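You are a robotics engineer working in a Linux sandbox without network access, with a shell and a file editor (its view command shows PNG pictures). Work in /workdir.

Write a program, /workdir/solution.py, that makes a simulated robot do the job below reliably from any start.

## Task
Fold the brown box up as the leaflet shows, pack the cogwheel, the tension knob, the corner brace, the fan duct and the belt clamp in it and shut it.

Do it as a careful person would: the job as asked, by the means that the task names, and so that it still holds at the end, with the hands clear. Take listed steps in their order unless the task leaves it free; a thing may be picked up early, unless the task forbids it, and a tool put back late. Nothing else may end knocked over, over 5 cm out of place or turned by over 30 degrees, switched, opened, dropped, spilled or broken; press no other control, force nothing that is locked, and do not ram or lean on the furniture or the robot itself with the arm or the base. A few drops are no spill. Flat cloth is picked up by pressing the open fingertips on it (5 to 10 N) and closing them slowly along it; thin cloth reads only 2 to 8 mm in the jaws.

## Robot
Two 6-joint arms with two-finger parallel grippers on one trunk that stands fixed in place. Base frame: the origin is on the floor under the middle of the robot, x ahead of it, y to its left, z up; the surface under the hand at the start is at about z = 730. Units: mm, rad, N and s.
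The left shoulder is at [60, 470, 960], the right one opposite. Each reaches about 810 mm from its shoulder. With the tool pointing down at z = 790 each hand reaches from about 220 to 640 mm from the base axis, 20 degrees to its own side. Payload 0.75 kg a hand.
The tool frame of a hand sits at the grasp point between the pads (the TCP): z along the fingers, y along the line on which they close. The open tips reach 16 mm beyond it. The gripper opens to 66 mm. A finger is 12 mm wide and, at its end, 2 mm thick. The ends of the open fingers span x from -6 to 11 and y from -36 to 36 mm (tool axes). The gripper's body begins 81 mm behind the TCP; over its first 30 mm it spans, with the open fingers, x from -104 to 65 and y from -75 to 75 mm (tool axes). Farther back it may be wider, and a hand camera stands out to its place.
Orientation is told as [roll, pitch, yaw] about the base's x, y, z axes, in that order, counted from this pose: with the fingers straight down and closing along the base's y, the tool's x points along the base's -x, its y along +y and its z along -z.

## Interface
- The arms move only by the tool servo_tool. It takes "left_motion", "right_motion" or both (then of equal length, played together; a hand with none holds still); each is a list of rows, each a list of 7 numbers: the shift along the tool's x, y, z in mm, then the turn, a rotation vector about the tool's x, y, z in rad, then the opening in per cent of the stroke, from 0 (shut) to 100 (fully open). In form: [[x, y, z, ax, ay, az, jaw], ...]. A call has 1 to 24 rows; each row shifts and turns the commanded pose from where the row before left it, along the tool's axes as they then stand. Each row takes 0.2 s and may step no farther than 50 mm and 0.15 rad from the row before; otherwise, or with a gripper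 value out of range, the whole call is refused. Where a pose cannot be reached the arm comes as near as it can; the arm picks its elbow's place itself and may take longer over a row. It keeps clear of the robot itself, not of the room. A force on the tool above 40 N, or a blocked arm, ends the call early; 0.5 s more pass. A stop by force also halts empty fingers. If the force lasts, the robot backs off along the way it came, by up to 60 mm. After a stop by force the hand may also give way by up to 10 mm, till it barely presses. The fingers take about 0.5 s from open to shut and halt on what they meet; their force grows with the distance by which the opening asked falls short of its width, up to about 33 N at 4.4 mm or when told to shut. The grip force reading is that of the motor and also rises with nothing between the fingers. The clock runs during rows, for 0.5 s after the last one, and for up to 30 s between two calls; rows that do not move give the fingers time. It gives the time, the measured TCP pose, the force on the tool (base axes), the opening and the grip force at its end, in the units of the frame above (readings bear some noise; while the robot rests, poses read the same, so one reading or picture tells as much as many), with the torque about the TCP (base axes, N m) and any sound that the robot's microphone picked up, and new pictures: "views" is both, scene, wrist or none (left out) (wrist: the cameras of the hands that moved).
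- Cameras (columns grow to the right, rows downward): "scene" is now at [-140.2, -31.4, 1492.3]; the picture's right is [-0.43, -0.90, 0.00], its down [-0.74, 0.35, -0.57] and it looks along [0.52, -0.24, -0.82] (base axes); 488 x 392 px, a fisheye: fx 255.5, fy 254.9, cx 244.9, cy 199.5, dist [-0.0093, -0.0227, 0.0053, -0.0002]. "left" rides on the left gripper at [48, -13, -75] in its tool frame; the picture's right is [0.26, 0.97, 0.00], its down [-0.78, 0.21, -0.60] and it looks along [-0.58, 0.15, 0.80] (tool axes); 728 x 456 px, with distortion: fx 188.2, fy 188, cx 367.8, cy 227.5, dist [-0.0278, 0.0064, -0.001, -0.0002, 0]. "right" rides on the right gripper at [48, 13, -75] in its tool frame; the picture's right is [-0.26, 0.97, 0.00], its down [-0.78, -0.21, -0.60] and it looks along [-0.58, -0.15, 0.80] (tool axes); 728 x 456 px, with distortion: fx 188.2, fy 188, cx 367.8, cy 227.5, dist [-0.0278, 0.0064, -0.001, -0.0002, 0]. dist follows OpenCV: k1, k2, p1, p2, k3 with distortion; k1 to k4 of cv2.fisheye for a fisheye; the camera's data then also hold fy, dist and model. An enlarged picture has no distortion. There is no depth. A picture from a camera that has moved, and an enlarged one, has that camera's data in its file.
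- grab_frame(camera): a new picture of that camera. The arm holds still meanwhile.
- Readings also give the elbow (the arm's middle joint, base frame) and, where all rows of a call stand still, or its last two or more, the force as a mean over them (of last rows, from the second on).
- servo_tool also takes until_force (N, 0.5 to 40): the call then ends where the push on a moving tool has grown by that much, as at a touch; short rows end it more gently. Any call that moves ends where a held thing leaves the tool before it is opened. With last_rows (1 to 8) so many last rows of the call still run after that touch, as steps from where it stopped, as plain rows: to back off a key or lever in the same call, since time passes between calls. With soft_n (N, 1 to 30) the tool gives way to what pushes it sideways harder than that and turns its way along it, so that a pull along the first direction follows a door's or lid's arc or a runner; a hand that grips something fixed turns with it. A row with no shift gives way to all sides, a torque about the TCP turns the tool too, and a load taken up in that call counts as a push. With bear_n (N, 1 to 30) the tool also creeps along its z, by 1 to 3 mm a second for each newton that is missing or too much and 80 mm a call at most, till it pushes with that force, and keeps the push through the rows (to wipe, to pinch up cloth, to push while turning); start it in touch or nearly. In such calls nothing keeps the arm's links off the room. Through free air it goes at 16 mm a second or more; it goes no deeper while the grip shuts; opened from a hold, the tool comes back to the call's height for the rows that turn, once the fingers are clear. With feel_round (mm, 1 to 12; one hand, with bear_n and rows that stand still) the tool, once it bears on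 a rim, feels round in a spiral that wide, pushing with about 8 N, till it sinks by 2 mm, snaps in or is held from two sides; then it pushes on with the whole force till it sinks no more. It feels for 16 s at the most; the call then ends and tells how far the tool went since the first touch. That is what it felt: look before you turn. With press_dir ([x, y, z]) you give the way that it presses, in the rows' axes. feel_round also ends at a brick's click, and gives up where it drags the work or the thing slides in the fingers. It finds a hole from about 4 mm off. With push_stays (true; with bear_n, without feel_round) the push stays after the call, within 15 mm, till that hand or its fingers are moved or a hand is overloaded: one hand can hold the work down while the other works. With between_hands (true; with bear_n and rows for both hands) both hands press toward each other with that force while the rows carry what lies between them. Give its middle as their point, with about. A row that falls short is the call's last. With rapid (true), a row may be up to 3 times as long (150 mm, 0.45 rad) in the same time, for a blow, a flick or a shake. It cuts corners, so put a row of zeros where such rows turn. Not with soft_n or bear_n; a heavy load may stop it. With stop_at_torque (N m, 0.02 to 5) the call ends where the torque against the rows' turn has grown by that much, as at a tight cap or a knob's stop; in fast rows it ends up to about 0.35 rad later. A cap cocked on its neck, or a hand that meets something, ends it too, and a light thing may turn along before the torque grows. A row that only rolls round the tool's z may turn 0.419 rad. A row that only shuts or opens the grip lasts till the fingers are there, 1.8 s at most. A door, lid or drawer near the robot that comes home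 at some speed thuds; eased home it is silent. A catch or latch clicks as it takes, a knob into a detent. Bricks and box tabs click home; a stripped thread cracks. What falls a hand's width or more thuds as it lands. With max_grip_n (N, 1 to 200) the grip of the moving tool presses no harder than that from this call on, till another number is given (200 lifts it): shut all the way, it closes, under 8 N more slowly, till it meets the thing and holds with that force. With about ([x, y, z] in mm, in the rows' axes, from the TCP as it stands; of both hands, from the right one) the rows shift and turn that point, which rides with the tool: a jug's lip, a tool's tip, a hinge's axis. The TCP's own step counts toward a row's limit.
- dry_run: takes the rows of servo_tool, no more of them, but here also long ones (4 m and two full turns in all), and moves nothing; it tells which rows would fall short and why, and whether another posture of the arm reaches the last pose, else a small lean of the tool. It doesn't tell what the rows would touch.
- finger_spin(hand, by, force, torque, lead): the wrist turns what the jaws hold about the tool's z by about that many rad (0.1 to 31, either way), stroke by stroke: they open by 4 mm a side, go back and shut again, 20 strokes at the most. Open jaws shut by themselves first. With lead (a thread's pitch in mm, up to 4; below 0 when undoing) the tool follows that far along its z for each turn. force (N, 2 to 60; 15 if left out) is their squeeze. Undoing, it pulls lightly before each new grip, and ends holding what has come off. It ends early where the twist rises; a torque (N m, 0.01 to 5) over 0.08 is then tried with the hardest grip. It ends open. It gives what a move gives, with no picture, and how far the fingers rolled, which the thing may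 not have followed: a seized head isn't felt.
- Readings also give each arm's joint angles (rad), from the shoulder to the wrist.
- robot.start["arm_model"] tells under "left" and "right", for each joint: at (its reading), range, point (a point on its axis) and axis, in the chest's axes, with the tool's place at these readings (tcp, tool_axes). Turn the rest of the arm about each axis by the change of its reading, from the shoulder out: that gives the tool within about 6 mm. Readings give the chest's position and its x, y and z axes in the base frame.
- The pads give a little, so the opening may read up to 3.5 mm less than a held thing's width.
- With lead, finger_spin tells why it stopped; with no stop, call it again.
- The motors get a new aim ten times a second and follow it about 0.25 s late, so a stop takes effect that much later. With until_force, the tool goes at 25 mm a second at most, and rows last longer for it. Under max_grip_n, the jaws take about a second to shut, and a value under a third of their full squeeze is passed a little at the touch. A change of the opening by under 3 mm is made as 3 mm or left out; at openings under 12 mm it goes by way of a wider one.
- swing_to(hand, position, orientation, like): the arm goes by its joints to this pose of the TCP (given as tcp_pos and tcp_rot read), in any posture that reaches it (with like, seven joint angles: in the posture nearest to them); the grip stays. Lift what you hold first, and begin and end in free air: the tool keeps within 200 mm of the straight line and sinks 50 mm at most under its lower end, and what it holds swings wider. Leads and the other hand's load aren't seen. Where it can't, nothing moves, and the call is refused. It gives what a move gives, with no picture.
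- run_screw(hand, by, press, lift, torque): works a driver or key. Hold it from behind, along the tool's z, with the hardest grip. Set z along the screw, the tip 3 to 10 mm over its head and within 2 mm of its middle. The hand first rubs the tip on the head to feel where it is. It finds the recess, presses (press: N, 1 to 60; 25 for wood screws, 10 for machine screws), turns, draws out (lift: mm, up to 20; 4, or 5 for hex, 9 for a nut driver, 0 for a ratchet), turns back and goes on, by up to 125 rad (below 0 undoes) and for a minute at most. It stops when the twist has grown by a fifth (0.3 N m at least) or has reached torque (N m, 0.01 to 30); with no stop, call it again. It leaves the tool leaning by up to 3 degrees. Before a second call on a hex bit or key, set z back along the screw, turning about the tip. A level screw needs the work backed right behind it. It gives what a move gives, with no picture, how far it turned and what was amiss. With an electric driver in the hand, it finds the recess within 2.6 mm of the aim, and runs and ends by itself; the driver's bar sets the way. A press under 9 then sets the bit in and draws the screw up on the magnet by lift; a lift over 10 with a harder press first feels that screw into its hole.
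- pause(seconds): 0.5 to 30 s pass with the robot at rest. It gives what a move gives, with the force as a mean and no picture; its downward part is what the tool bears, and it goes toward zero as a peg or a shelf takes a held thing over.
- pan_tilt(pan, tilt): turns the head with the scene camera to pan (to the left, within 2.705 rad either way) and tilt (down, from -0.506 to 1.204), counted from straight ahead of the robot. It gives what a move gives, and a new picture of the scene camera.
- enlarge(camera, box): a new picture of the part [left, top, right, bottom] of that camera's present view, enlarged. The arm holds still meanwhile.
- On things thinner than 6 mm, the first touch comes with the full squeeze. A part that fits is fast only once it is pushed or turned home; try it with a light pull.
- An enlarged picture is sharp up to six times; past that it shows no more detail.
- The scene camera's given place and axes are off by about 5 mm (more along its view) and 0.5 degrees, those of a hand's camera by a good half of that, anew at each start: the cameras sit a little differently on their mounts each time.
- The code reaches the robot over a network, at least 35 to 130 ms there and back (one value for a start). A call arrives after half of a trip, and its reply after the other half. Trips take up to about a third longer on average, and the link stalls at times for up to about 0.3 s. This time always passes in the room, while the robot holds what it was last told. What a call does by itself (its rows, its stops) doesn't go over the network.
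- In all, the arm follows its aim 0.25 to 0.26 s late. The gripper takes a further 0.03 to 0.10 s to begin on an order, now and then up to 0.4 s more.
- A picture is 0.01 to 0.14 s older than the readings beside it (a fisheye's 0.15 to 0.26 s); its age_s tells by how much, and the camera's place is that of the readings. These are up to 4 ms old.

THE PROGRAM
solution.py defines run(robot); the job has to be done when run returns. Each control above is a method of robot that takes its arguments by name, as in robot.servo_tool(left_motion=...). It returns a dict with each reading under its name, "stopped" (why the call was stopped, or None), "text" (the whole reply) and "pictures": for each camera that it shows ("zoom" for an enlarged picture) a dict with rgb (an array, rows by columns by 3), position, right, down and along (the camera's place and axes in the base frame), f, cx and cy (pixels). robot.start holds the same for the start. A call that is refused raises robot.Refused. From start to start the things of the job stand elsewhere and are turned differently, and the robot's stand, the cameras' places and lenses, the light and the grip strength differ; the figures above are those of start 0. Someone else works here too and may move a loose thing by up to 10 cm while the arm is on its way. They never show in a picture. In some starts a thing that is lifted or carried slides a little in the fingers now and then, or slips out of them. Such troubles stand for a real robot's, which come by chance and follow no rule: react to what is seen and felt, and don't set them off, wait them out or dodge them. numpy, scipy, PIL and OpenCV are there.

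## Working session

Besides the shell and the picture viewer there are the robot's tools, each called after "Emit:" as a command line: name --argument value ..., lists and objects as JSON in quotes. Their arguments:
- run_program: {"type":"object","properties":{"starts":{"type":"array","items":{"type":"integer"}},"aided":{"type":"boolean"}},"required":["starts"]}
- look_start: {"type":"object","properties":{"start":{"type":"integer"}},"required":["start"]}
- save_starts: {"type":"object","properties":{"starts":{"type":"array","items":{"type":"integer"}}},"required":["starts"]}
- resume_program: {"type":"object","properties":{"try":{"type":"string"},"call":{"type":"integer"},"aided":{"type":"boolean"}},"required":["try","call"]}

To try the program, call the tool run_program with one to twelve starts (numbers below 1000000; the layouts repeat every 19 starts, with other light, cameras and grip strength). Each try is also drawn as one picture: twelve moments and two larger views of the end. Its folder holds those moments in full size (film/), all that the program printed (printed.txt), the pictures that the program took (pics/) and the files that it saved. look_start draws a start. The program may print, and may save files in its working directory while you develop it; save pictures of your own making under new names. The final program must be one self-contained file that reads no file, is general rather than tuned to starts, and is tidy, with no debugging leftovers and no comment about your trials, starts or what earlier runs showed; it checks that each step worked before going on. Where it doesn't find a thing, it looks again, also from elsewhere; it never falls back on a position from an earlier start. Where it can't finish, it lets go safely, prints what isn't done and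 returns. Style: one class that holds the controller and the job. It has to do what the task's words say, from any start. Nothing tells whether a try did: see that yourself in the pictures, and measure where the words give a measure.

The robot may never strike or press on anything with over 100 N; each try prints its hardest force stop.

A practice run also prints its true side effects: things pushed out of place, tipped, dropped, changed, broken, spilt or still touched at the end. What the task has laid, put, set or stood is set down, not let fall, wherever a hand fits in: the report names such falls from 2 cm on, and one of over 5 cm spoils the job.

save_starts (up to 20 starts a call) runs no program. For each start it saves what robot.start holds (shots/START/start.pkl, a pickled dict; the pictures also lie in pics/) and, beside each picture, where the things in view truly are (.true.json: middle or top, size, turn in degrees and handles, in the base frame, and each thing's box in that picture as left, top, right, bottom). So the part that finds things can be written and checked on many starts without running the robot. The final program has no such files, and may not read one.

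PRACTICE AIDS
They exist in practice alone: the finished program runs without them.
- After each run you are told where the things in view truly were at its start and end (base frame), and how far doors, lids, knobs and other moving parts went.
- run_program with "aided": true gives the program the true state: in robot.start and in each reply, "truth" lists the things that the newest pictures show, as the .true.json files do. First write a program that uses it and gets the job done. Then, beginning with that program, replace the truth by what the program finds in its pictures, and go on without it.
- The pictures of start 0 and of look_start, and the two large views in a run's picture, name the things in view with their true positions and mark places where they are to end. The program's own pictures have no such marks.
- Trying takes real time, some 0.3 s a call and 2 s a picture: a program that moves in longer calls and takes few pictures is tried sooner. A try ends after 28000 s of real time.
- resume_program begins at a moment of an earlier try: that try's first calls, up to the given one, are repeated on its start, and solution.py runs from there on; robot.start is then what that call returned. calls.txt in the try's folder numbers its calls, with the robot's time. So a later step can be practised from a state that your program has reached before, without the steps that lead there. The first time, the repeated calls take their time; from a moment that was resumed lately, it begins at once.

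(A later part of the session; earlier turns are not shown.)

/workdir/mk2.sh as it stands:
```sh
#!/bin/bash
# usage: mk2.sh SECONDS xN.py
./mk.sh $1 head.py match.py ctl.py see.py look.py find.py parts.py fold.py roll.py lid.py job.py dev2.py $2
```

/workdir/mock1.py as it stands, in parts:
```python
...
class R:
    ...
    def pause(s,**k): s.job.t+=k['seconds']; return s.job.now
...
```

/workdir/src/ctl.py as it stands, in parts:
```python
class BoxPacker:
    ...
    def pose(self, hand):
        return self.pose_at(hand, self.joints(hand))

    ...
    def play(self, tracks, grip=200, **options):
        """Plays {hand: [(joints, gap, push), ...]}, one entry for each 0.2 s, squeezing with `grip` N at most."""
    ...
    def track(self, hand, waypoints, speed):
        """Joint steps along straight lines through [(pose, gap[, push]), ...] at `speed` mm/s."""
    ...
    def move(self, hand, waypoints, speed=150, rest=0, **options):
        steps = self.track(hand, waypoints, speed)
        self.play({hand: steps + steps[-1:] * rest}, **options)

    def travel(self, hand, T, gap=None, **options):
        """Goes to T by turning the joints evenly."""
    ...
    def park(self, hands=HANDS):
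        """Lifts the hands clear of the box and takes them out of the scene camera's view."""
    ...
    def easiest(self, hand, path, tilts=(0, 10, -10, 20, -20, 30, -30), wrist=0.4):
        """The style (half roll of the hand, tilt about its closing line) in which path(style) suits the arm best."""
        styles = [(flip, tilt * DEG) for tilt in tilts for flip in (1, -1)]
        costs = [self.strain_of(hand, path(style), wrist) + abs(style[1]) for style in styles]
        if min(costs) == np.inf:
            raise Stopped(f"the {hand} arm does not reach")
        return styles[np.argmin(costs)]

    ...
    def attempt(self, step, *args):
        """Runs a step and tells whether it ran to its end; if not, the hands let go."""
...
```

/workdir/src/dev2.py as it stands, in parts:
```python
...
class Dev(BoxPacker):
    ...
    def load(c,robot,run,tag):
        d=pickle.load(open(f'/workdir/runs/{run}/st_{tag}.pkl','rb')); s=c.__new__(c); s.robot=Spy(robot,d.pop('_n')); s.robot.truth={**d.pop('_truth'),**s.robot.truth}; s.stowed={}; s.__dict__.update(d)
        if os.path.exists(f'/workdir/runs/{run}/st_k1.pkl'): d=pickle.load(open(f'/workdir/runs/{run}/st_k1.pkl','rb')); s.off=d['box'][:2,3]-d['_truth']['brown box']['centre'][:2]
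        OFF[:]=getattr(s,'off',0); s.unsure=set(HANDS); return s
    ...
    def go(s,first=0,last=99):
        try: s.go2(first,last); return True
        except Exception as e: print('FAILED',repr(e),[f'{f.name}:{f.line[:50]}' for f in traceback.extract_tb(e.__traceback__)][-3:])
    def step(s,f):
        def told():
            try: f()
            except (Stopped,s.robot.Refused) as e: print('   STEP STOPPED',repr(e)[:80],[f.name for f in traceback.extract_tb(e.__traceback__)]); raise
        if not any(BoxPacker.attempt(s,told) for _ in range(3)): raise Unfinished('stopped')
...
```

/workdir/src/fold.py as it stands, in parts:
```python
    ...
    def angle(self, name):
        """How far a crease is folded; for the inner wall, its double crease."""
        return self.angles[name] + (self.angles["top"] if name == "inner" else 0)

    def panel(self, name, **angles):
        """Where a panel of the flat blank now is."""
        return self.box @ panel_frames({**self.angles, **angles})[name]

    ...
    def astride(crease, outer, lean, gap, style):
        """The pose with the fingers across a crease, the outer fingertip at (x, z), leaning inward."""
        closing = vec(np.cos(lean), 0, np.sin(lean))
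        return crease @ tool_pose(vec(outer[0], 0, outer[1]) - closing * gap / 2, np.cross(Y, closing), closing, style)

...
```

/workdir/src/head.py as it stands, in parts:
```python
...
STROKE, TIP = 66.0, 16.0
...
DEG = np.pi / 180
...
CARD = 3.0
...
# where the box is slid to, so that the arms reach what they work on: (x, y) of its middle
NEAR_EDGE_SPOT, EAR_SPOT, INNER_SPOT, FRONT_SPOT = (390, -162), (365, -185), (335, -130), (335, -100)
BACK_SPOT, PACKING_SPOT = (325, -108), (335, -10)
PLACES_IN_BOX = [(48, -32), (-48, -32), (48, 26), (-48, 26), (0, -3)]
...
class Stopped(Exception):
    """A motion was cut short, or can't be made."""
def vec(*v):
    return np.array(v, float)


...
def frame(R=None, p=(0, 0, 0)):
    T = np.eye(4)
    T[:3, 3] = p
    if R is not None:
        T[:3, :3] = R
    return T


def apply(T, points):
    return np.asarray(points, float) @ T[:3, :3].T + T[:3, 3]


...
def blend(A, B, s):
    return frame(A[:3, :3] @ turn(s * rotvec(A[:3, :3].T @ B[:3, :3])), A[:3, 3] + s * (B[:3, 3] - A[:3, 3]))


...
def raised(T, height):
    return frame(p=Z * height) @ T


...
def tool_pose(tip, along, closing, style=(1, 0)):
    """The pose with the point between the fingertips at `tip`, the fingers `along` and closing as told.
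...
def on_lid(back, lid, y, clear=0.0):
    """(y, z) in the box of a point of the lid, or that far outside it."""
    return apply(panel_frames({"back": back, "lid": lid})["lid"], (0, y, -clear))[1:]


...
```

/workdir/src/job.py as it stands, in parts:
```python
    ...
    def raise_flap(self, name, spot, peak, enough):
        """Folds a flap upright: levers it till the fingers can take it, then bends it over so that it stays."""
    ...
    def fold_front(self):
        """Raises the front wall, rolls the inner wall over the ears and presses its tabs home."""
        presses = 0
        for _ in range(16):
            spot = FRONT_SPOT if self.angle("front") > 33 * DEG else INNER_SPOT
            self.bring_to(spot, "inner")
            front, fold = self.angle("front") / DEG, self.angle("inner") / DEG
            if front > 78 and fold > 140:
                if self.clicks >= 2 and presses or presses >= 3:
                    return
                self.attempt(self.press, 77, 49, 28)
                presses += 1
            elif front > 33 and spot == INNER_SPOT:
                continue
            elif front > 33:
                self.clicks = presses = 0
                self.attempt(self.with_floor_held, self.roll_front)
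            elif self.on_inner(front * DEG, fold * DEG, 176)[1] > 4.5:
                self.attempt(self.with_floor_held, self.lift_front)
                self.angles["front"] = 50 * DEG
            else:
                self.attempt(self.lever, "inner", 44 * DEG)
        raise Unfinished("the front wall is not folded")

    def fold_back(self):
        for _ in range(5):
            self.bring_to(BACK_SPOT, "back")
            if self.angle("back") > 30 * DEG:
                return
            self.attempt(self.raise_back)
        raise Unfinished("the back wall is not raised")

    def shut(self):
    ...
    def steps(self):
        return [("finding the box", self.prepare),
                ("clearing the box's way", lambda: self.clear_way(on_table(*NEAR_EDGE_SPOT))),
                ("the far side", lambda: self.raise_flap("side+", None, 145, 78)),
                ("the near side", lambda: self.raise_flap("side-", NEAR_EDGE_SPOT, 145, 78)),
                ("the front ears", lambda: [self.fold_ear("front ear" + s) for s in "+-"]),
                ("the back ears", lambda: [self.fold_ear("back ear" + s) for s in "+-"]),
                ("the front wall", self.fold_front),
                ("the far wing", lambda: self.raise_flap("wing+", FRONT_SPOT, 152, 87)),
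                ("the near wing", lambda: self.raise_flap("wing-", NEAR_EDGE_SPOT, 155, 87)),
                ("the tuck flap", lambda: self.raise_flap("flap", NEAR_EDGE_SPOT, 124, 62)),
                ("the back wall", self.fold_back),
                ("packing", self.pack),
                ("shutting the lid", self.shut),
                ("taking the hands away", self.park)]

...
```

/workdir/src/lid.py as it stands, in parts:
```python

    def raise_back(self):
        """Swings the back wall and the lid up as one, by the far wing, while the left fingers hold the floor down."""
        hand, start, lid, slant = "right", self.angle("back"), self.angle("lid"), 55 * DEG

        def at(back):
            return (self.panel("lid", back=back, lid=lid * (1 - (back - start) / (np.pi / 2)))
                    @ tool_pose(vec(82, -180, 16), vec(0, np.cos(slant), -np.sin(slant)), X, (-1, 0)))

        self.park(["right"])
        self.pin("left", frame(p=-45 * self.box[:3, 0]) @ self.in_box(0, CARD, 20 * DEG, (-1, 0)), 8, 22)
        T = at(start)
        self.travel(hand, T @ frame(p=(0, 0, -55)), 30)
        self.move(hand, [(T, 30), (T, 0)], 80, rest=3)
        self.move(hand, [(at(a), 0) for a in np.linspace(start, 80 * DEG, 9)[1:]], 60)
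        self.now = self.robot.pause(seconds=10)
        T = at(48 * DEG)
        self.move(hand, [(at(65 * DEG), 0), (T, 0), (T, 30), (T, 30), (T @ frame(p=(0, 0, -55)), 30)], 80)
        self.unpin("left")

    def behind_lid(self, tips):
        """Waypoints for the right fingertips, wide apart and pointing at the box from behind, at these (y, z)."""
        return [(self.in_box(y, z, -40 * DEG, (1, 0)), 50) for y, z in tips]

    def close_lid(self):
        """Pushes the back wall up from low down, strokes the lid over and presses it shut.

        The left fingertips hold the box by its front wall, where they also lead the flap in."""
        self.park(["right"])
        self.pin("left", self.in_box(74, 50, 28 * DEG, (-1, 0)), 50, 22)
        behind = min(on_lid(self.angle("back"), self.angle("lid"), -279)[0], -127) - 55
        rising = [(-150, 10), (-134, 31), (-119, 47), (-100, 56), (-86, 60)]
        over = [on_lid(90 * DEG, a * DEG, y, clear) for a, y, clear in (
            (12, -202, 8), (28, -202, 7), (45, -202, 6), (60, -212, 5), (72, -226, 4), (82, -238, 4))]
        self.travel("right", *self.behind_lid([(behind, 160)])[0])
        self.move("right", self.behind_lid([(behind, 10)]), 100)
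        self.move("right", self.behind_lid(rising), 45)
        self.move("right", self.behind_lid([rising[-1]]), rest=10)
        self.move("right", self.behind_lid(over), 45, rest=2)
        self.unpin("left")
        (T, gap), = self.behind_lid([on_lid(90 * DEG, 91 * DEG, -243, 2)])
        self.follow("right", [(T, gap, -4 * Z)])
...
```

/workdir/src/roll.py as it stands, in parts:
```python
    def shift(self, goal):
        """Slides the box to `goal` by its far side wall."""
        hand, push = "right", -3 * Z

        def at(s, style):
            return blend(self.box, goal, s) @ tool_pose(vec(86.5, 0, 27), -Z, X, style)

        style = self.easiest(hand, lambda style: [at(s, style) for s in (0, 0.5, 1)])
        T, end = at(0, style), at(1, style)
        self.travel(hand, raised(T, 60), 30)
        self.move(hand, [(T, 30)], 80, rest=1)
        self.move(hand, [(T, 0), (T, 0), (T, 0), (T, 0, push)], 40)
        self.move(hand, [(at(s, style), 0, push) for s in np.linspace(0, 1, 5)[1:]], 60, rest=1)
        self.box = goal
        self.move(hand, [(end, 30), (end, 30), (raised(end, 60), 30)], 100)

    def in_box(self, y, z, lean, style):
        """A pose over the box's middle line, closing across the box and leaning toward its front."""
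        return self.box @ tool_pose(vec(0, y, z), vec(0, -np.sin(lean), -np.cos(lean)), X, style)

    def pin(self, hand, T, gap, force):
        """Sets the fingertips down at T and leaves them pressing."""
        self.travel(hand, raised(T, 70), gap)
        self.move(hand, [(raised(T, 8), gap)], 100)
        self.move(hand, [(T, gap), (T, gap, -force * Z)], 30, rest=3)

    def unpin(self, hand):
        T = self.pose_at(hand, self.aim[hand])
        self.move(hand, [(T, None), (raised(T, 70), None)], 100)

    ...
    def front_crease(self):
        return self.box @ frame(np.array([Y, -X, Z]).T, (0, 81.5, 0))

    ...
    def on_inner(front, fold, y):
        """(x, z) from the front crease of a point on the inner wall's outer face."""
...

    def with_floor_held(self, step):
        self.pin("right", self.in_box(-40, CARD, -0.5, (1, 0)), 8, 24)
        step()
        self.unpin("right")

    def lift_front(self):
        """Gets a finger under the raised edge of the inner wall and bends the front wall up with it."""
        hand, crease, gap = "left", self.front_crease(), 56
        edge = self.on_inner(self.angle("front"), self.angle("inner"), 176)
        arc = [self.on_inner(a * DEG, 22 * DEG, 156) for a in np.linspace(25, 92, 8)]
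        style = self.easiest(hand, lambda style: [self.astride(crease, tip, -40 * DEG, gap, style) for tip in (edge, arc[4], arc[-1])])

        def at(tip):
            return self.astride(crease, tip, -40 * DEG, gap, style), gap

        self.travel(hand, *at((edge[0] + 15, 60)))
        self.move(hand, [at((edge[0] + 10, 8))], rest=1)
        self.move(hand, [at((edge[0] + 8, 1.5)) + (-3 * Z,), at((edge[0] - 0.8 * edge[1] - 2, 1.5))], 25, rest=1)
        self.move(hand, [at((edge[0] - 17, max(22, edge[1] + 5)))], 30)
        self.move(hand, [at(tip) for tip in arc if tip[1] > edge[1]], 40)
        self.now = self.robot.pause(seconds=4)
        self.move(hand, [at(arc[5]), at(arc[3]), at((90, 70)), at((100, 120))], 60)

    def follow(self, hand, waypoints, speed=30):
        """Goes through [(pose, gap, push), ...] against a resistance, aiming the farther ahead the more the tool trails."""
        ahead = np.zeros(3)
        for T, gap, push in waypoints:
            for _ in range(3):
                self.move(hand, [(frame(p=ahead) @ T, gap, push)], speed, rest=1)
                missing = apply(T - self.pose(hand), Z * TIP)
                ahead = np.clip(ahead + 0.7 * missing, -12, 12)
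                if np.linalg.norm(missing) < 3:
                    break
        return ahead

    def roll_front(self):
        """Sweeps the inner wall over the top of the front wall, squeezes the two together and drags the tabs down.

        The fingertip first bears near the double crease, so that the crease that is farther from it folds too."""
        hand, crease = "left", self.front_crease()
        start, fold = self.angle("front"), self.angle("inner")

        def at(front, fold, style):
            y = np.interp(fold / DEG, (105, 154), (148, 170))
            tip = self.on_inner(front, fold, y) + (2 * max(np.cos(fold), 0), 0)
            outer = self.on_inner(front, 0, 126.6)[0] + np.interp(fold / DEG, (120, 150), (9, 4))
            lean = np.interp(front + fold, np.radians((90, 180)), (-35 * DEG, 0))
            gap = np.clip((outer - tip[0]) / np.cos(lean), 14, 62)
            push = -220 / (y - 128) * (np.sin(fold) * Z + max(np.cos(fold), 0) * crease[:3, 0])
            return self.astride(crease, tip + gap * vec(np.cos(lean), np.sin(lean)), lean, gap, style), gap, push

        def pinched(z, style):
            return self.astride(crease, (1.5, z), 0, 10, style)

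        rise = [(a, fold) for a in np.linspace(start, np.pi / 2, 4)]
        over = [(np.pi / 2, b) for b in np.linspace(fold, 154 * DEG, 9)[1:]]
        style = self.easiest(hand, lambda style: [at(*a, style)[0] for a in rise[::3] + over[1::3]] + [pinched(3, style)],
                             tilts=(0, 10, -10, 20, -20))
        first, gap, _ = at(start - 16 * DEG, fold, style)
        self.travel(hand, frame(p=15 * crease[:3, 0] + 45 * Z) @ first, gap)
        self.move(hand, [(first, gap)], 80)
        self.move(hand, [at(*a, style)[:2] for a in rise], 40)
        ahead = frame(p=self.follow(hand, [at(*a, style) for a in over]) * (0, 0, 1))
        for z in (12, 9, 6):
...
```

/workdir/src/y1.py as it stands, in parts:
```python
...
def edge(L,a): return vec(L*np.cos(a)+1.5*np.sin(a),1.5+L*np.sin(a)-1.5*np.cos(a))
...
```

```bash
cd /workdir; cat src/parts.py src/look.py
```

```text
    # ---- the parts

    def find_part(self, name, view, grid, colours):
        """The pose and the grips of a part in a view, or None; one that has toppled is taken as a block."""
        eye, number = view[1][:3, 3], list(PARTS).index(name)
        others = cKDTree(self.others[self.others[:, 2] == number, :2])
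        outlines = [o for o in blobs(colours == number, grid, 300) if others.query((o.min(0) + o.max(0)) / 2)[0] > 10]
        fits = [fit_part(np.array(PARTS[name][1]), outline, view) for outline in outlines]
        if fits and min(f[0] for f in fits) < 2.6:
            return min(fits, key=lambda f: f[0])[1], PARTS[name][2]
        for outline in outlines if len(self.others) else []:
            centre, size, yaw = cv2.minAreaRect(np.float32(eye[:2] + (outline - eye[:2]) * (1 - 9 / (eye[2] - TABLE))))
            if 28 < max(size) < 75:
                return on_table(*centre, yaw * DEG), [(0, 0, a, w) for a, w in zip((0, 90), size) if w < max(min(size) + 8, 45)]
        return None

    def survey(self):
        """Finds the parts that aren't packed yet, and all else that lies on the table."""
        grid, self.parts = table_grid((130, -420), (780, 460), 1.0, 0), {}
        for k, view in enumerate(self.views_of([vec(x, y, TABLE) for x in (190, 700) for y in (-280, 380)])):
            colours = colour_map(view, grid)
            if k == 0:
                things = cv2.morphologyEx(np.uint8(colours != 5), cv2.MORPH_OPEN, np.ones((7, 7)))[::4, ::4] > 0
                self.clutter = np.c_[grid[::4, ::4][things][:, :2], colours[::4, ::4][things]]
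            found = {name: self.find_part(name, view, grid, colours) for name in PARTS if name not in {**self.parts, **self.stowed}}
            self.parts.update({name: part for name, part in found.items() if part})
            if all(found.values()):
                break
        if not len(self.others) and len(self.parts) == len(PARTS):
            apart = cKDTree([pose[:2, 3] for pose, _ in self.parts.values()]).query(self.clutter[:, :2])[0] > 45
            self.others = self.clutter[apart]

    def outline(self, box):
        """Points along the edges of all panels, with the box standing at that pose."""
        frames, points = panel_frames(self.angles), []
        for name, (_, _, _, corners) in PANELS.items():
            corners = apply(box @ frames[name], [(x, y, 0) for x, y in corners])
            points += list(np.linspace(corners, np.roll(corners, 1, axis=0), 12))
        return np.concatenate(points)

    def room(self, name):
        """Tells for points on the table how far the nearest thing other than this part is."""
        own = ((self.clutter[:, 2] == list(PARTS).index(name))
               & (np.linalg.norm(self.clutter[:, :2] - self.parts[name][0][:2, 3], axis=1) < 50))
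        walls = self.outline(self.box)
        tree = cKDTree(np.r_[self.clutter[~own, :2], walls[walls[:, 2] > TABLE + 8, :2]])
        return lambda points: tree.query(np.asarray(points)[..., :2])[0]

    def plan_carry(self, name, spots, headings, lean):
        """The best hand, grip, width and end pose for taking a part to one of the spots [(point, cost), ...].

        The closing line ends along one of the headings; the hand leans by the same angle at both ends."""
        (part, grips), room, picks = self.parts[name], self.room(name), []
        for hand, (x, y, heading, width), flip, tilt in product(HANDS, grips, (1, -1), range(-lean, lean + 1, 10)):
            closing = turn(Z * heading * DEG) @ X
            fingers = [vec(x, y, 0) + closing * k * (width / 2 + d) for k in (1, -1) for d in (6, 13)]
            grip = tool_pose(vec(x, y, 5), -Z, closing, (flip, tilt * DEG))
            cost = (self.strain_of(hand, [part @ grip, raised(part @ grip, 80)], floor=30) + abs(tilt) * DEG
                    + 0.1 * max(12 - room(apply(part, fingers)).min(), 0) + 0.02 * (width - grips[0][3]))
            picks += [(cost, hand, grip, width, heading * DEG)] * int(cost < 8)
        picks.sort(key=lambda pick: pick[0])
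        best, plan = 8, None
        for hand in HANDS:
            for cost, _, grip, width, heading in [pick for pick in picks if pick[1] == hand][:12]:
                for (point, price), end in product(sorted(spots, key=lambda spot: spot[1]), headings):
                    if cost + price < best:
                        T = frame(turn(Z * (end - heading)), point) @ grip
                        total = cost + price + self.strain_of(hand, [T, raised(T, 80)], floor=30)
                        if total < best:
                            best, plan = total, (hand, grip, width, T)
        return plan

    def carry(self, name, hand, grip, width, end):
        """Takes a close look at a part, picks it up and sets it down with the tool at `end`."""
        part, grips = self.parts[name]
        gap = min(width + 16, STROKE)
        self.travel(hand, raised(part @ grip, 80), STROKE)
        view = self.view(hand, apply(part, prism(across((50, -50), (50, 50)), 18)))
        grid = table_grid(part[:2, 3] - 70, part[:2, 3] + 70, 0.5, 0)
        seen = self.find_part(name, view, grid, colour_map(view, grid, sheen=0.25))
        if not seen or np.linalg.norm(seen[0][:2, 3] - part[:2, 3]) > 25:
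            raise Stopped(f"the {name} has moved")
        wanted = (part @ grip)[:3, 1]
        x, y, heading, width = max(seen[1], key=lambda g: abs(seen[0][:3, :3] @ turn(Z * g[2] * DEG)[:, 0] @ wanted))
        closing = seen[0][:3, :3] @ turn(Z * heading * DEG)[:, 0]
        twist = np.arcsin(np.cross(wanted, closing * np.sign(closing @ wanted))[2])
        T = about(apply(part @ grip, Z * TIP), Z * twist) @ part @ grip
        T[:2, 3] += (apply(seen[0], (x, y, 0)) - apply(T, Z * TIP))[:2]
        self.move(hand, [(raised(T, 40), gap)], 100)
        self.move(hand, [(T, gap)], 50, rest=1)
        self.move(hand, [(T, 0)], rest=6, grip=PART_GRIP)
        if self.now[hand + "_width"] < min(width - 12, 12):
            raise Stopped(f"the {name} is not in the fingers")
        self.move(hand, [(raised(T, 80), 0)], 100, grip=PART_GRIP)
        self.travel(hand, raised(end, 80), 0, grip=PART_GRIP)
        self.move(hand, [(raised(end, 15), 0)], 100, grip=PART_GRIP)
        self.move(hand, [(end, 0)], 40, rest=1, grip=PART_GRIP)
        gap = min(self.now[hand + "_width"] + 10, STROKE)
        self.move(hand, [(end, gap), (end, gap), (raised(end, 80), gap)], 100)

    def set_aside(self, name, zone):
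        """Takes a part to a free spot outside the zone, within easy reach of an arm."""
        points = table_grid((260, -200), (620, 300), 20, 0).reshape(-1, 3)
        room = self.room(name)(points)
        reach = np.min([np.linalg.norm((points - shoulder(h))[:, :2], axis=1) for h in HANDS], axis=0)
        costs = (0.03 * np.maximum(75 - room, 0) + 0.01 * np.maximum(reach - 540, 0)
                 + 0.004 * np.clip(160 - points[:, 1], 0, 150) + 0.002 * np.maximum(points[:, 1] - 200, 0))
        spots = [(p, c) for p, c, r in zip(points, costs, room) if r > 42 and depth_in(zone, p) < -55]
        plan = self.plan_carry(name, spots, np.arange(12) * 30 * DEG, 50)
        if not plan:
            raise Unfinished(f"the {name} is out of reach")
        self.attempt(self.carry, name, *plan)

    def zone(self, goal):
        """The ground that the box covers on its way to `goal`, with room for a finger before its front."""
        points = np.r_[self.outline(self.box), self.outline(goal)]
        if self.angles["front"] < 30 * DEG and self.angles["front ear+"] > 45 * DEG:
            points = np.r_[points, apply(goal, [(0, 225, 0)])]
        return cv2.convexHull(np.float32(points[:, :2]))

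    def clear_way(self, goal):
        """Sets aside the parts that lie in the box's way; tells whether there were any."""
        zone = self.zone(goal)
        for tries in range(14):
            self.survey()
            in_way = [name for name, (pose, _) in self.parts.items()
                      if depth_in(zone, pose[:3, 3]) > -40 and not self.inside(pose[:3, 3])]
            if not in_way:
                return tries > 0
            self.set_aside(max(in_way, key=lambda name: self.parts[name][0][1, 3]), zone)
        raise Unfinished("the parts could not be cleared from the box's way")

    def inside(self, point):
        """Whether a point lies between the walls of the folded box."""
        x, y, _ = apply(np.linalg.inv(self.box), point)
        return self.angles["front"] > 80 * DEG and abs(x) < 80 and abs(y) < 75

    def look_inside(self):
        """Looks into the box from above and notes where the parts in it lie."""
        hand = self.overlook(self.box[:3, 3] - 78 * self.box[:3, 1], -self.box[:3, 1], (-10,), 300)
        view = self.view(hand, apply(self.box, prism(across((90, -85), (90, 85)), 48)))
        grid = table_grid(self.box[:2, 3] - 130, self.box[:2, 3] + 130, 1.0, 15)
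        colours = colour_map(view, grid)
        self.stowed = {}
        for number, name in enumerate(PARTS):
            for outline in blobs(colours == number, grid, 150):
                centre = vec(*cv2.minAreaRect(np.float32(outline))[0], TABLE)
                if self.inside(centre):
                    self.stowed[name] = centre

    def pack(self):
        for _ in range(16):
            self.bring_to(PACKING_SPOT, "base")
            self.look_inside()
            missing = [name for name in PARTS if name not in self.stowed]
            if not missing:
                return
            self.survey()
            if not self.parts:
                continue
            name = min(self.parts, key=lambda name: self.parts[name][0][1, 3])
            places = [apply(self.box, (x, y, CARD + 0.5)) for x, y in PLACES_IN_BOX]
            spots = [(p, 0.02 * k + 0.1 * sum(max(46 - np.linalg.norm((p - q)[:2]), 0) for q in self.stowed.values()))
                     for k, p in enumerate(places)]
            yaw = rotvec(self.box[:3, :3])[2]
            plan = self.plan_carry(name, spots, (yaw + np.pi / 2, yaw - np.pi / 2), 20)
            if plan:
                self.attempt(self.carry, name, *plan)
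            else:
                self.set_aside(name, self.zone(self.box))
        raise Unfinished(f"not in the box: {', '.join(missing)}")

    def overlook(self, target, outward, slants, height):
        """Takes a hand's camera over a point, to look at it from outside at one of the slants; tells which hand."""
        options = []
        for hand, slant, roll in product(HANDS, slants, (0, 25, -25, 50, -50)):
            R = turn(np.cross(Z, outward) * (slant + 5) * DEG) @ turn(Z * roll * DEG) @ np.array([outward, np.cross(-Z, outward), -Z]).T
            T = frame(R, target + (outward * np.tan(slant * DEG) + Z) * height - R @ self.in_tool[hand][:3, 3])
            options.append((self.strain_of(hand, [T], wrist=0.2) - 0.03 * slant + 0.01 * abs(roll) + (hand == "left"), hand, T))
        cost, hand, T = min(options, key=lambda option: option[0])
        if cost == np.inf:
            raise Stopped("no camera can be taken there")
        self.park([other for other in HANDS if other != hand])
        self.travel(hand, T, STROKE)
        return hand

    def views_of(self, points):
        """Views of the points: from the head and, for as long as more are asked for, from a hand at several places."""
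        self.park()
        yield self.view("scene", points)
        for x in (260, 420):
            yield self.view(self.overlook(vec(x, np.mean(points, axis=0)[1], TABLE), -X, (0, 10, -10), 330), points)

    def glance(self, name):
        """Finds the box, wherever it has been pushed; gives the view that showed it."""
        for margin in (15, 115):
            for view in self.views_of(self.extent(name, margin)):
                fit = self.locate(view, name, 50, 7.5)
                if fit[0] < 0.75:
                    fit = max(fit, self.locate(view, name, 130, 50), key=lambda fit: fit[0])
                if fit[0] > 0.55:
                    _, self.box, self.angles = fit
                    return view
        raise Unfinished("the box is not to be seen")

    def examine(self, view, name):
        """Looks at the named panel from near by, and works out from all views how far it is folded."""
        views, mirror = [view], (-1 if name[-1] == "-" else 1, 1, 1)
        for point, outward in LOOKOUTS[name.rstrip("+-")]:
            point, outward = vec(*point, 0) * mirror, vec(*outward, 0) * mirror
            hand = self.overlook(apply(self.box, point), self.box[:3, :3] @ outward, (20, 15, 10, 5, 0, -5), 220)
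            corners = [point + outward * a + np.cross(Z, outward) * b + Z * c for a, b, c in product((-150, 35), (-150, 150), (0, 45))]
            views.append(self.view(hand, apply(self.box, corners)))
        self.park(["left"])
        return self.refine(views, name)

    def look(self, name):
        """Finds where the box is and how far the named panel is folded."""
        for _ in range(3):
            if self.examine(self.glance(name), name):
                return
        raise Unfinished("the views of the box do not agree")
```

```bash
cd /workdir; ./lg 067 | cut -c1-150 | head -75; ls runs | tail -22
```

```text
##### 067_start19 
== 11 shutting the lid (call 757) (345,-13,-0.3) [0,0] > 762 with_front_held lift_lid
768r -278,22|-280,22 w2 F2,7 (344,-13,0.0) 0,0,92
769r -245,117|-247,118 w2 F-10,0  20,13,84
770r -166,185|-167,186 w2 F-16,-1  49,14,76
772r -220,146|-248,158 w30 F-2,-8 (344,-12,0.0) 18,-1,84
773l 72,120 w50 F1,-6  18,-1,84 (344,-11,-0.0) [14,5]true[18,-1] > 779 with_front_held <lambda>
784r -261,11 w50 F-2,5 (343,-11,0.0) 18,-1,84
785r -227,81 w50 F-1,-8  35,4,84
786r -171,126 w50 F-2,-5  51,10,84
787r -91,139 w50 F-8,2 (342,-11,0.0) 82,10,84
789r -242,99 w50 F4,-5 (342,-10,0.0) 38,0,84
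790r -319,171 w50 F1,-7  38,0,84
791l 72,121 w50 F2,-6  38,0,84 ?? locate 794 q 0.79 moved 2 (342,-11,1.2) (344,-9,-0.1) [26,15]true[38,0] > 797 with_front_held <lambda>
802r -247,73 w50 F-3,4  39,0,84
803r -163,137 w50 F-6,1  61,2,84
804r -79,139 w50 F-8,1  90,6,84
806r -189,132 w50 F5,-4 (341,-9,0.0) 53,2,84
807r -287,170 w50 F2,-7  43,0,84
808l 73,122 w50 F1,-6  42,0,84 ?? locate 811 q 0.70 moved 1 (343,-9,2.8) ?? locate 811 q 0.70 moved 1 (343,-9,2.8) (342,-8,-0.0) [1,45]true[42,0] q [4
819r -249,61 w50 F-4,4  43,0,84
820r -162,138 w50 F-6,-0  62,2,84
821r -66,139 w50 F-9,2  91,12,84
823r -189,133 w50 F5,-4 (341,-8,0.0) 54,2,84
824r -284,170 w50 F-0,-8  44,0,84
825l 71,121 w50 F2,-7 (341,-8,-1.0) 43,0,84 ?? locate 828 q 0.79 moved 1 (342,-8,0.4) (342,-7,-0.3) [39,5]true[43,0] > 831 with_front_held close_lid
836r -278,12 w50 F-2,6 (340,-8,-1.0) 44,0,84
837r -208,12 w50 F-4,5  44,0,84
838r -137,26 w50 F-2,-6  62,2,84
839r -86,60 w50 F-8,4  91,3,84
840r -85,61 w50 F-8,5  91,4,84
841r -41,110 w50 F-11,3 (340,-7,-1.0) 90,33,84
842r 27,70 w50 F-10,5  91,78,108
843l 76,121 w50 F1,-7 (340,-11,-1.0) 90,79,96
844r 35,46 w50 F-9,4  91,91,91
845r 38,46 w50 F-9,4  91,91,91
847r 40,121 w50 F-1,-6 (340,-10,0.0) 83,67,91 (340,-9,-0.3) [56,50]true[53,55] FAILED Unfinished('limit') ['told:try: f()', 'shut:self.attempt(self.wi
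059_start8
060_start1
061_start1
062_start19
062_start21
062_start23
062_start24
063_start19
063_start21
063_start23
063_start24
064_start24
065_start19
066_start23
067_start19
068_start23
069_start24
070_start23
071_start22
071_start23
071_start26
071_start28
```

```bash
cd /workdir; ./lg 071_start26 12 13 | cut -c1-170 | head -42; ./lg 055 | cut -c1-200 | tail -32
```

```text
##### 071_start26 
== 12 shutting the lid (call 769) (340,-12,-0.3) [31,5] > 773 close_lid
779r -304,12 w50 F-1,5 (339,-11,0.0) 31,5,71,89,94
780r -223,11 w50 F-3,4  34,6,71,89,94
781r -147,19 w50 F-2,-7 (339,-10,0.0) 53,9,71,89,94
782r -91,62 w50 F-8,4  86,10,71,89,94
783r -90,61 w50 F-6,4  86,10,71,89,94
784r -45,111 w50 F-9,4  91,31,71,89,94 !! 785 (right hand):  45 N
785r -7,92 w50 F7,1 (347,1,0.0) 91,59,72,89,94 STOP close_lid self.move("right", self.behind_lid(over), 45, rest=2) (350,4,-0.8) [43,31]true[46,27] > 795 close_lid
800r -211,12 w50 F-3,5 (349,4,-1.0) 47,27,71,89,94
801r -138,26 w50 F-2,-7  47,27,71,89,94
802r -87,61 w50 F-7,4  82,31,71,89,94
803r -87,61 w50 F-6,3 (349,5,-1.0) 83,31,71,89,94
804r -41,111 w50 F-8,3  84,44,71,89,94 !! 805 (right hand):  42 N
805r -6,92 w50 F3,4 (356,15,0.0) 91,59,72,89,94 STOP close_lid self.move("right", self.behind_lid(over), 45, rest=2) (359,16,-1.3) [39,40]true[80,43] > 817 shift (335,-12
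832r -206,12 w50 F-3,5 (335,-10,0.0) 47,29,71,89,94
833r -139,25 w50 F-2,-5  47,29,71,89,94
834r -87,62 w50 F-8,4  80,34,71,89,94
835r -86,62 w50 F-6,4  81,34,71,89,94
836r -41,112 w50 F-7,3  83,44,71,89,94 !! 837 (right hand):  42 N
837r -2,93 w50 F1,3 (341,-2,0.0) 91,60,74,89,94 STOP close_lid self.move("right", self.behind_lid(over), 45, rest=2) (343,-2,-1.2) [49,30] FAILED Unfinished('limit') ['to
##### 055_start18  336 =>  box [392.0, -118.0, 731.0] 0.0 tilt 0 | lid=90 flap=89 top=91 inner=88 front=89 wing-=93 wing+=88 front ear-=90 side+=89 336 left gone R[ 0.6 25.8 58.4] F[-3.8 -4.3  3.4] L[
```

```bash
cd /workdir; ls runs/055_start18 | head -20; cat runs/055_start18/log.txt 2>/dev/null | cut -c1-330 | head -30 || cat runs/055_start18/printed.txt | cut -c1-330 | head -30; cat runs/055_start18/printed.txt | cut -c1-330 | head -20; echo; tail -32 runs/061_start1/log.txt | cut -c1-200
```

```text
calls.txt
film
film.png
p01_up.pkl
p01_up.png
p02_end.pkl
p02_end.png
pics
printed.txt
solution.py
336 =>  box [392.0, -118.0, 731.0] 0.0 tilt 0 | lid=90 flap=89 top=91 inner=88 front=89 wing-=93 wing+=88 front ear-=90 side+=89
  336 left gone R[ 0.6 25.8 58.4] F[-3.8 -4.3  3.4] L[-61.6 518.1 281.4] F[ 9.6 -4.1  2.3] box [392.0, -118.0, 731.0] -180.0 0 [87, 90, 89, 88, 93]
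  337 up R[ 0.2 24.4 96.8] F[-1.3 -0.8 -7.8] L[-62.5 518.9 280.8] F[ 9.4 -3.2  1.7] box [392.0, -118.0, 731.0] -180.0 0 [87, 90, 89, 88, 93]
340 =>  box [392.0, -118.0, 731.0] 0.0 tilt 0 | lid=90 top=91 flap=89 inner=88 front=89 wing+=88 wing-=93 front ear-=90 side+=89
  340 later R[ 0.2 24.4 96.8] F[-1.3 -0.8 -7.8] L[-62.5 518.9 280.8] F[ 9.4 -3.2  1.7] box [392.0, -118.0, 731.0] -180.0 0 [87, 90, 89, 88, 93]
  342 press 3 R[-2.9 49.6 45.5] F[-0.4  0.1  3.4] L[-63.9 519.6 281.3] F[ 3.6 -1.5 -1.3] box [392.0, -118.0, 731.0] -180.0 0 [87, 94, 86, 88, 93]
  343 up R[ -1.3  51.9 105.9] F[-1.1 -2.  -6.9] L[-63.9 519.6 281.3] F[ 3.  -0.4 -1.7] box [392.0, -118.0, 731.0] -180.0 0 [87, 94, 86, 88, 93]
  345 press 8 R[-2.2 47.6 44.7] F[-0.3 -1.4  4.1] L[-64.  519.6 281.9] F[ 3.5 -1.3 -0.4] box [392.0, -118.0, 731.0] -180.0 0 [87, 94, 85, 88, 93]
  346 up R[ -1.9  49.3 107. ] F[-2.5 -1.4 -6. ] L[-65.  519.9 281.8] F[ 2.6 -1.3  0.2] box [392.0, -118.0, 731.0] -180.0 0 [87, 94, 85, 88, 93]
  348 press 15 R[-3.5 47.7 42.6] F[ 4.5  4.2 12. ] L[-64.9 520.3 281.8] F[ 3.2 -1.3 -0.6] box [392.0, -119.0, 731.0] -180.0 0 [87, 95, 84, 88, 93]
  349 up R[ -1.5  50.4 105.1] F[-2.5 -1.7 -7.3] L[-65.  520.3 282.4] F[ 1.4 -1.5 -0.9] box [392.0, -119.0, 731.0] -180.0 0 [87, 95, 84, 88, 93]
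  352 press 25 R[-3.2 47.5 42.6] F[ 7.   9.3 22. ] L[-65.  520.3 282.4] F[ 1.9  0.  -0.9] box [392.0, -119.0, 731.0] -180.0 0 [87, 95, 84, 88, 93]
  353 up R[ -2.4  48.7 106.1] F[-1.3 -1.9 -6.5] L[-65.  520.3 282.4] F[1.4 0.  0.1] box [392.0, -119.0, 731.0] -180.0 0 [87, 95, 85, 88, 93]
356 =>  box [392.0, -119.0, 731.0] 0.0 tilt 0 | back ear-=90 back=87
  356 end R[ -63.5 -279.3  283. ] F[10.   3.9  2.6] L[-65.  521.3 282.6] F[ 1.5 -0.6 -0.5] box [392.0, -119.0, 731.0] -180.0 0 [87, 95, 85, 88, 93]
{'brown box': None, 'brown box inside': None, 'tension knob': None, 'fan duct': None, 'belt clamp': None, 'brown box wall top': 91.0, 'brown box lid': 95.1, 'brown box lid flap': 84.6, 'brown box front wall': 89.4, 'brown box inner wall': 88.1, 'brown box right front ear': 89.6, 'brown box right lid wing': 92.8, 'brown box left 

582 t1317 base (380,-158,1.0) []
   > 584 carry belt clamp left tilt 0 w 24 from (406,112,178.0) to [440. 140. 751.]
      belt clamp:  (405,112,2.0) (array([403.8, 111.2]), 2.0, 0)
599 t1345 base (380,-158,1.0) []
   > 601 shift 
610 t1368 base (336,-12,0.0) []
   > 614 carry tension knob left tilt 10 w 33 from (497,69,70.0) to [285.  -43.8 755.3]
      tension knob:  (494,69,72.0) (array([493.8,  69.2]), 29.0, 0)
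628 t1398 base (336,-12,0.0) []
   > 632 carry belt clamp left tilt 0 w 24 from (440,146,118.0) to [383.8  14.2 754.5]
      belt clamp:  (438,145,120.0) (array([437.8, 145.2]), -60.0, 0)
646 t1428 base (336,-12,0.0) []
   > 650 carry corner brace left tilt 0 w 40 from (320,164,-72.0) to [272.8  14.2 754.5]
      corner brace:  (317,164,-72.0) (array([315.8, 163.2]), -71.0, 0)
664 t1459 base (336,-12,0.0) []
   > 668 carry fan duct left tilt 0 w 40 from (404,200,-94.0) to [335.8 -14.8 754.5]
      fan duct:  (410,199,12.1) block (array([399.8, 199.2]), -89.0, 0)
   STOP carry raise Stopped(f"the {name} is not in the fingers") the fan duct is not in the fingers
679 t1484 base (336,-12,0.0) []
   > 683 carry fan duct left tilt 0 w 38 from (431,202,-94.0) to [327.8 -14.8 754.5]
      fan duct:  (429,201,-90.0) (array([427.8, 201.2]), -89.0, 0)
697 t1514 base (336,-12,0.0) []
   > 701 carry cogwheel left tilt 10 w 40 from (483,203,52.0) to [381.  -43.8 755.3]
      cogwheel:  (479,202,162.0) (array([478.8, 201.2]), 147.0, 0)
715 t1544 base (336,-12,0.0) []
== 11 shutting the lid (call 717, cpu 10)
721 t1553 lid (336,-12,0.0) [0, 0, 79, 87, 93]
   > 721 close_lid 
741 t1612 lid (336,-13,1.0) [0, 88, 90, 88, 92]
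   > 741 close_lid 
755 t1646 lid (335,-13,1.0) [87, 91, 88, 88, 92]
END {'inner': 88, 'top': 91, 'front': 89, 'front ear+': 90, 'back': 87, 'side-': 90, 'lid': 91, 'flap': 88, 'wing-': 92, 'side+': 90, 'back ear-': 85, 'back ear+': 88, 'front ear-': 90, 'wing+': 88}
```

```bash
cd /workdir; python3 - <<'E'
import re
s=open('src/roll.py').read()
i=s.index('    def follow(')
s=s[:i]+'''    def follow(self, hand, waypoints, speed=30):
        """Goes through [(pose, gap, push), ...] against a resistance, aiming the farther ahead the more the tool trails."""
        ahead = np.zeros(3)
        for T, gap, push in waypoints:
            for _ in range(3):
                self.move(hand, [(frame(p=ahead) @ T, gap, push)], speed, rest=1)
                missing = apply(T - self.pose(hand), Z * TIP)
                ahead = np.clip(ahead + 0.7 * missing, -9, 9)
                if np.linalg.norm(missing) < 3:
                    break
        return ahead

    def sweep_inner(self):
        """Sweeps the inner wall over the top of the front wall and squeezes the two together; gives the hand's pose."""
        hand, crease = "left", self.front_crease() @ frame(p=-55 * Y)
        start, fold = self.angle("front"), self.angle("inner")

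        def at(front, fold, style):
            y = np.interp(fold / DEG, (100, 150), (157, 168))
            tip = self.on_inner(front, fold, y) + (2 * max(np.cos(fold), 0), 0)
            outer = self.on_inner(front, 0, 126.6)[0] + np.interp(fold / DEG, (120, 150), (9, 4))
            lean = np.interp((front + fold) / DEG, (90, 180, 244), (-35, -15, -3)) * DEG
            gap = np.clip((outer - tip[0]) / np.cos(lean), 14, 62)
            push = -230 / (y - 128) * (np.sin(fold) * Z + max(np.cos(fold), 0) * crease[:3, 0])
            return self.astride(crease, tip + gap * vec(np.cos(lean), np.sin(lean)), lean, gap, style), gap, push

        def pinched(z, style):
            return self.astride(crease, (1.5, z), 0, 10, style)

        rise = [(a, fold) for a in np.linspace(start, np.pi / 2, 4)]
        over = [(np.pi / 2, b) for b in np.linspace(fold, 152 * DEG, 9)[1:]]
        style = self.easiest(hand, lambda style: [at(*a, style)[0] for a in rise[::3] + over[1::3]] + [pinched(6, style)], tilts=(0,))
        first, gap, _ = at(start - 16 * DEG, fold, style)
        self.travel(hand, frame(p=15 * crease[:3, 0] + 45 * Z) @ first, gap)
        self.move(hand, [(first, gap)], 80)
        self.move(hand, [at(*a, style)[:2] for a in rise], 40)
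        lower = self.follow(hand, [at(*a, style) for a in over])[2]
        for z in (12, 9, 6):
            self.move(hand, [(pinched(z + lower, style), 0, -6 * Z)], 25, rest=4)
            if self.now[hand + "_width"] < 11:
                return pinched(z, style)
        raise Stopped("the inner wall does not close")

    def roll_front(self):
        """Rolls the inner wall down with the left hand; unless its tabs click, the right presses on the wall beside it.

        Till then the right holds the far side upright, which keeps the box in place and stops the front wall."""
        side = self.in_box(-38, 24, -35 * DEG, x=86.5)
        self.travel("right", raised(side, 60), 40)
        self.move("right", [(side, 40)], 80, rest=1)
        self.move("right", [(side, 0), (side, 0), (side, 0), (side, 0, -10 * Z)], 40)
        wall = self.sweep_inner()
        self.move("left", [(wall, 0, -16 * Z)], 40, rest=2, grip=11)
        self.move("right", [(side, 0), (side, 30), (side, 30), (raised(side, 70), 30)], 100)
        if self.clicks < 2:
            y = apply(np.linalg.inv(self.box) @ self.pose("left"), (0, 0, -20))[1] - 5
            top = self.box @ tool_pose(vec(-70, y, 48), vec(0.3, 0.08, -1), X)
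            self.travel("right", frame(p=60 * Z - 90 * self.box[:3, 1]) @ top, 0)
            self.move("right", [(raised(top, 30), 0), (raised(top, 10), 0)], 80)
            for force in (0, 10, 18, 24, 29, 34):
                if self.clicks < 2:
                    self.move("right", [(top, 0, -force * Z)], 20, rest=2)
            self.move("right", [(top, 0), (raised(top, 20), 0), (frame(p=60 * Z - 90 * self.box[:3, 1]) @ top, 0)], 80)
        self.move("left", [(wall, 24, -8 * Z)], 20, rest=2)
        self.move("left", [(wall, 24), (raised(wall, 65), 24)], 80)
'''
s=s.replace('''    def in_box(self, y, z, lean, style):
        """A pose over the box's middle line, closing across the box and leaning toward its front."""
        return self.box @ tool_pose(vec(0, y, z),''','''    def in_box(self, y, z, lean, style=(1, 0), x=0):
        """A pose over the box, closing across it and leaning toward its front."""
        return self.box @ tool_pose(vec(x, y, z),''')
s=s.replace("self.move(hand, [(T, None), (raised(T, 70), None)], 100)","self.move(hand, [(T, None), (T @ frame(p=-70 * Z), None)], 100)")
s=s.replace('''    def with_floor_held(self, step):
        self.pin("right", self.in_box(-40, CARD, -0.5, (1, 0)), 8, 24)
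        step()
        self.unpin("right")

''','')
s=s.replace('''        self.travel(hand, *at((edge[0] + 15, 60)))
''','''        self.pin("right", self.in_box(-40, CARD, -0.5), 8, 24)
        self.travel(hand, *at((edge[0] + 15, 60)))
''')
s=s.replace('''at((90, 70)), at((100, 120))], 60)
''','''at((90, 70)), at((100, 120))], 60)
        self.unpin("right")
''')
s=s.replace('''        def at(s, style):
            return blend(self.box, goal, s) @ tool_pose(vec(86.5, 0, 27), -Z, X, style)
''','''        def at(s, style, x=86.5):
            return blend(self.box, goal, s) @ tool_pose(vec(x, 0, 27), -Z, X, style)
''')
s=s.replace('''        self.travel(hand, raised(T, 60), 30)
        self.move(hand, [(T, 30)], 80, rest=1)
        self.move(hand, [(T, 0), (T, 0), (T, 0), (T, 0, push)], 40)
        self.move(hand, [(at(s''','''        self.travel(hand, raised(at(0, style, 92), 60), 50)
        self.move(hand, [(at(0, style, 92), 50)], 80, rest=1)
        self.move(hand, [(T, 24), (T, 0), (T, 0), (T, 0), (T, 0, push)], 40)
        self.move(hand, [(at(s''')
open('src/roll.py','w').write(s)

s=open('src/job.py').read()
s=s.replace("self.attempt(self.with_floor_held, self.roll_front)","self.attempt(self.roll_front)").replace("self.attempt(self.with_floor_held, self.lift_front)","self.attempt(self.lift_front)")
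s=s.replace('self.raise_flap("wing+", FRONT_SPOT,','self.raise_flap("wing+", WING_SPOT,').replace('self.angle("back") > 30 * DEG','self.angle("back") > 26 * DEG')
open('src/job.py','w').write(s)

s=open('src/head.py').read()
s=s.replace("(335, -130), (335, -100)\nBACK_SPOT, PACKING_SPOT = (325, -108), (335, -10)","(335, -130), (368, -50)\nWING_SPOT, BACK_SPOT, PACKING_SPOT = (335, -100), (325, -108), (335, -10)")
open('src/head.py','w').write(s)

open('src/lid.py','w').write('''
    def raise_back(self):
        """Swings the back wall and the lid up as one, by the far wing, while the left fingers hold the floor down."""
        hand, start, lid, slant = "right", self.angle("back"), self.angle("lid"), 55 * DEG

        def at(s):
            return (self.panel("lid", back=start + s * (95 * DEG - start), lid=lid - s * (15 * DEG + lid))
                    @ tool_pose(vec(82, -180, 16), vec(0, np.cos(slant), -np.sin(slant)), X, (-1, 0)))

        self.park(["right"])
        self.pin("left", self.in_box(0, CARD, 20 * DEG, (-1, 0), x=-45), 8, 22)
        self.travel(hand, at(0) @ frame(p=-55 * Z), 30)
        self.move(hand, [(at(0), 30), (at(0), 0)], 80, rest=3)
        self.move(hand, [(at(s), 0) for s in np.linspace(0, 1, 9)[1:]], 60)
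        self.now = self.robot.pause(seconds=10)
        self.move(hand, [(at(0.8), 0), (at(0.6), 0), (at(0.6), 30), (at(0.6), 30), (at(0.6) @ frame(p=-55 * Z), 30)], 80)
        self.unpin("left")

    def behind_lid(self, tips):
        """Waypoints for the right fingertips, wide apart and pointing at the box from behind, at these (y, z)."""
        return [(self.in_box(y, z, -40 * DEG), 50) for y, z in tips]

    def stroke_lid(self, *places):
        """The same on the lid, for (its angle, how far along it, how far outside it) with the back wall upright."""
        return self.behind_lid([on_lid(90 * DEG, angle * DEG, y, clear) for angle, y, clear in places])

    def close_lid(self):
        """Pushes the back wall up from low down, strokes the lid over and presses it shut.

        The left fingertips hold the box by its front wall, where they also lead the flap in;
        they keep sliding to and fro meanwhile, so that its edge can't stick to them."""
        self.park(["right"])
        wall = self.in_box(77, 50, 28 * DEG, (-1, 0))
        self.pin("left", wall, 50, 22)
        behind = min(on_lid(self.angle("back"), self.angle("lid"), -279)[0], -127) - 55
        rising = [(-150, 10), (-134, 31), (-119, 47), (-100, 56), (-86, 60)]
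        self.travel("right", *self.behind_lid([(behind, 160)])[0])
        self.move("right", self.behind_lid([(behind, 10)]), 100)
        self.move("right", self.behind_lid(rising), 45)
        self.move("right", self.behind_lid([rising[-1]]), rest=10)
        self.move("right", self.stroke_lid((12, -195, 8), (28, -195, 7), (47, -195, 6)), 45)
        self.move("left", [(wall, 50, -15 * Z)])
        steps = self.track("right", self.stroke_lid((60, -204, 5), (72, -217, 4), (83, -230, 3)), 14)
        sliding = [(self.aim["left"], (40, 20, 40, 60)[k % 4], self.push["left"]) for k in range(len(steps))]
        self.play({"right": steps, "left": sliding})
        self.unpin("left")
        (T, gap), = self.stroke_lid((91, -240, 2))
        self.follow("right", [(T, gap, -4 * Z)])
        self.now = self.robot.pause(seconds=20)
        self.unpin("right")
''')
E
cat > src/x30.py <<'E'
def run(robot):
    global TRACE,CHUNK,ZMAX
    t=robot.start['clock']
    if t<1200:
        d=Dev.load(robot,'063_start24','338'); d.angles['front']=50*DEG
        TRACE=('front','top','inner','side+'); CHUNK=12; ZMAX=100; d.QUIET=('shift','press','carry'); d.LIMIT=7; d.go(6,6)
    else:
        d=Dev.load(robot,'071_start26','773'); TRACE=('back','lid','flap'); CHUNK=6
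        d.QUIET=(); d.LIMIT=2; d.go(12,12)
    TRACE=False; d.park(); robot.pause(seconds=20); robot.grab_frame(camera='scene')
E
./mk2.sh 2400 x30.py; cat m2.py | head -40; grep -n "FRONT_SPOT\|with_floor" src/{find,see,look,parts,fold,job,dev2}.py
```

```text
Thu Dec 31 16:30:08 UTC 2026
import pickle,numpy as np
src=''.join(open('src/'+f).read()+'\n' for f in 'head.py match.py ctl.py see.py look.py find.py parts.py fold.py roll.py lid.py job.py'.split())
exec(src)
np.set_printoptions(precision=2,suppress=True)
class R: start=pickle.load(open('shots/0/start.pkl','rb'))
b=BoxPacker(R)
for dx,dy in ((0,0),(15,15),(-15,-15),(15,-15)):
    b.box=on_table(325+dx,-108+dy)
    L=frame(p=-45*b.box[:3,0])@b.in_box(0,CARD,20*DEG,(-1,0))
    print('left',b.joints_for('left',L),b.joints_for('left',raised(L,70)))
    for a in (80,):
        T=b.panel('lid',back=a*DEG)@tool_pose(vec(82,-180,16),vec(0,np.cos(55*DEG),-np.sin(55*DEG)),X,(-1,0))
        print(' ',a,b.joints_for('right',T), b.joints_for('right',T@frame(p=(0,0,-55))) is not None)
src/job.py:51:            spot = FRONT_SPOT if self.angle("front") > 33 * DEG else INNER_SPOT
src/dev2.py:76:            except Stopped as e: f=[f for f in traceback.extract_tb(e.__traceback__) if f.name not in ('told','with_floor_held','with_front_held','<lambda>','stand_up')][0]; print('   STOP',f.name,f.line[:60],'' if 'stopped' in str(e) else e); raise
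```

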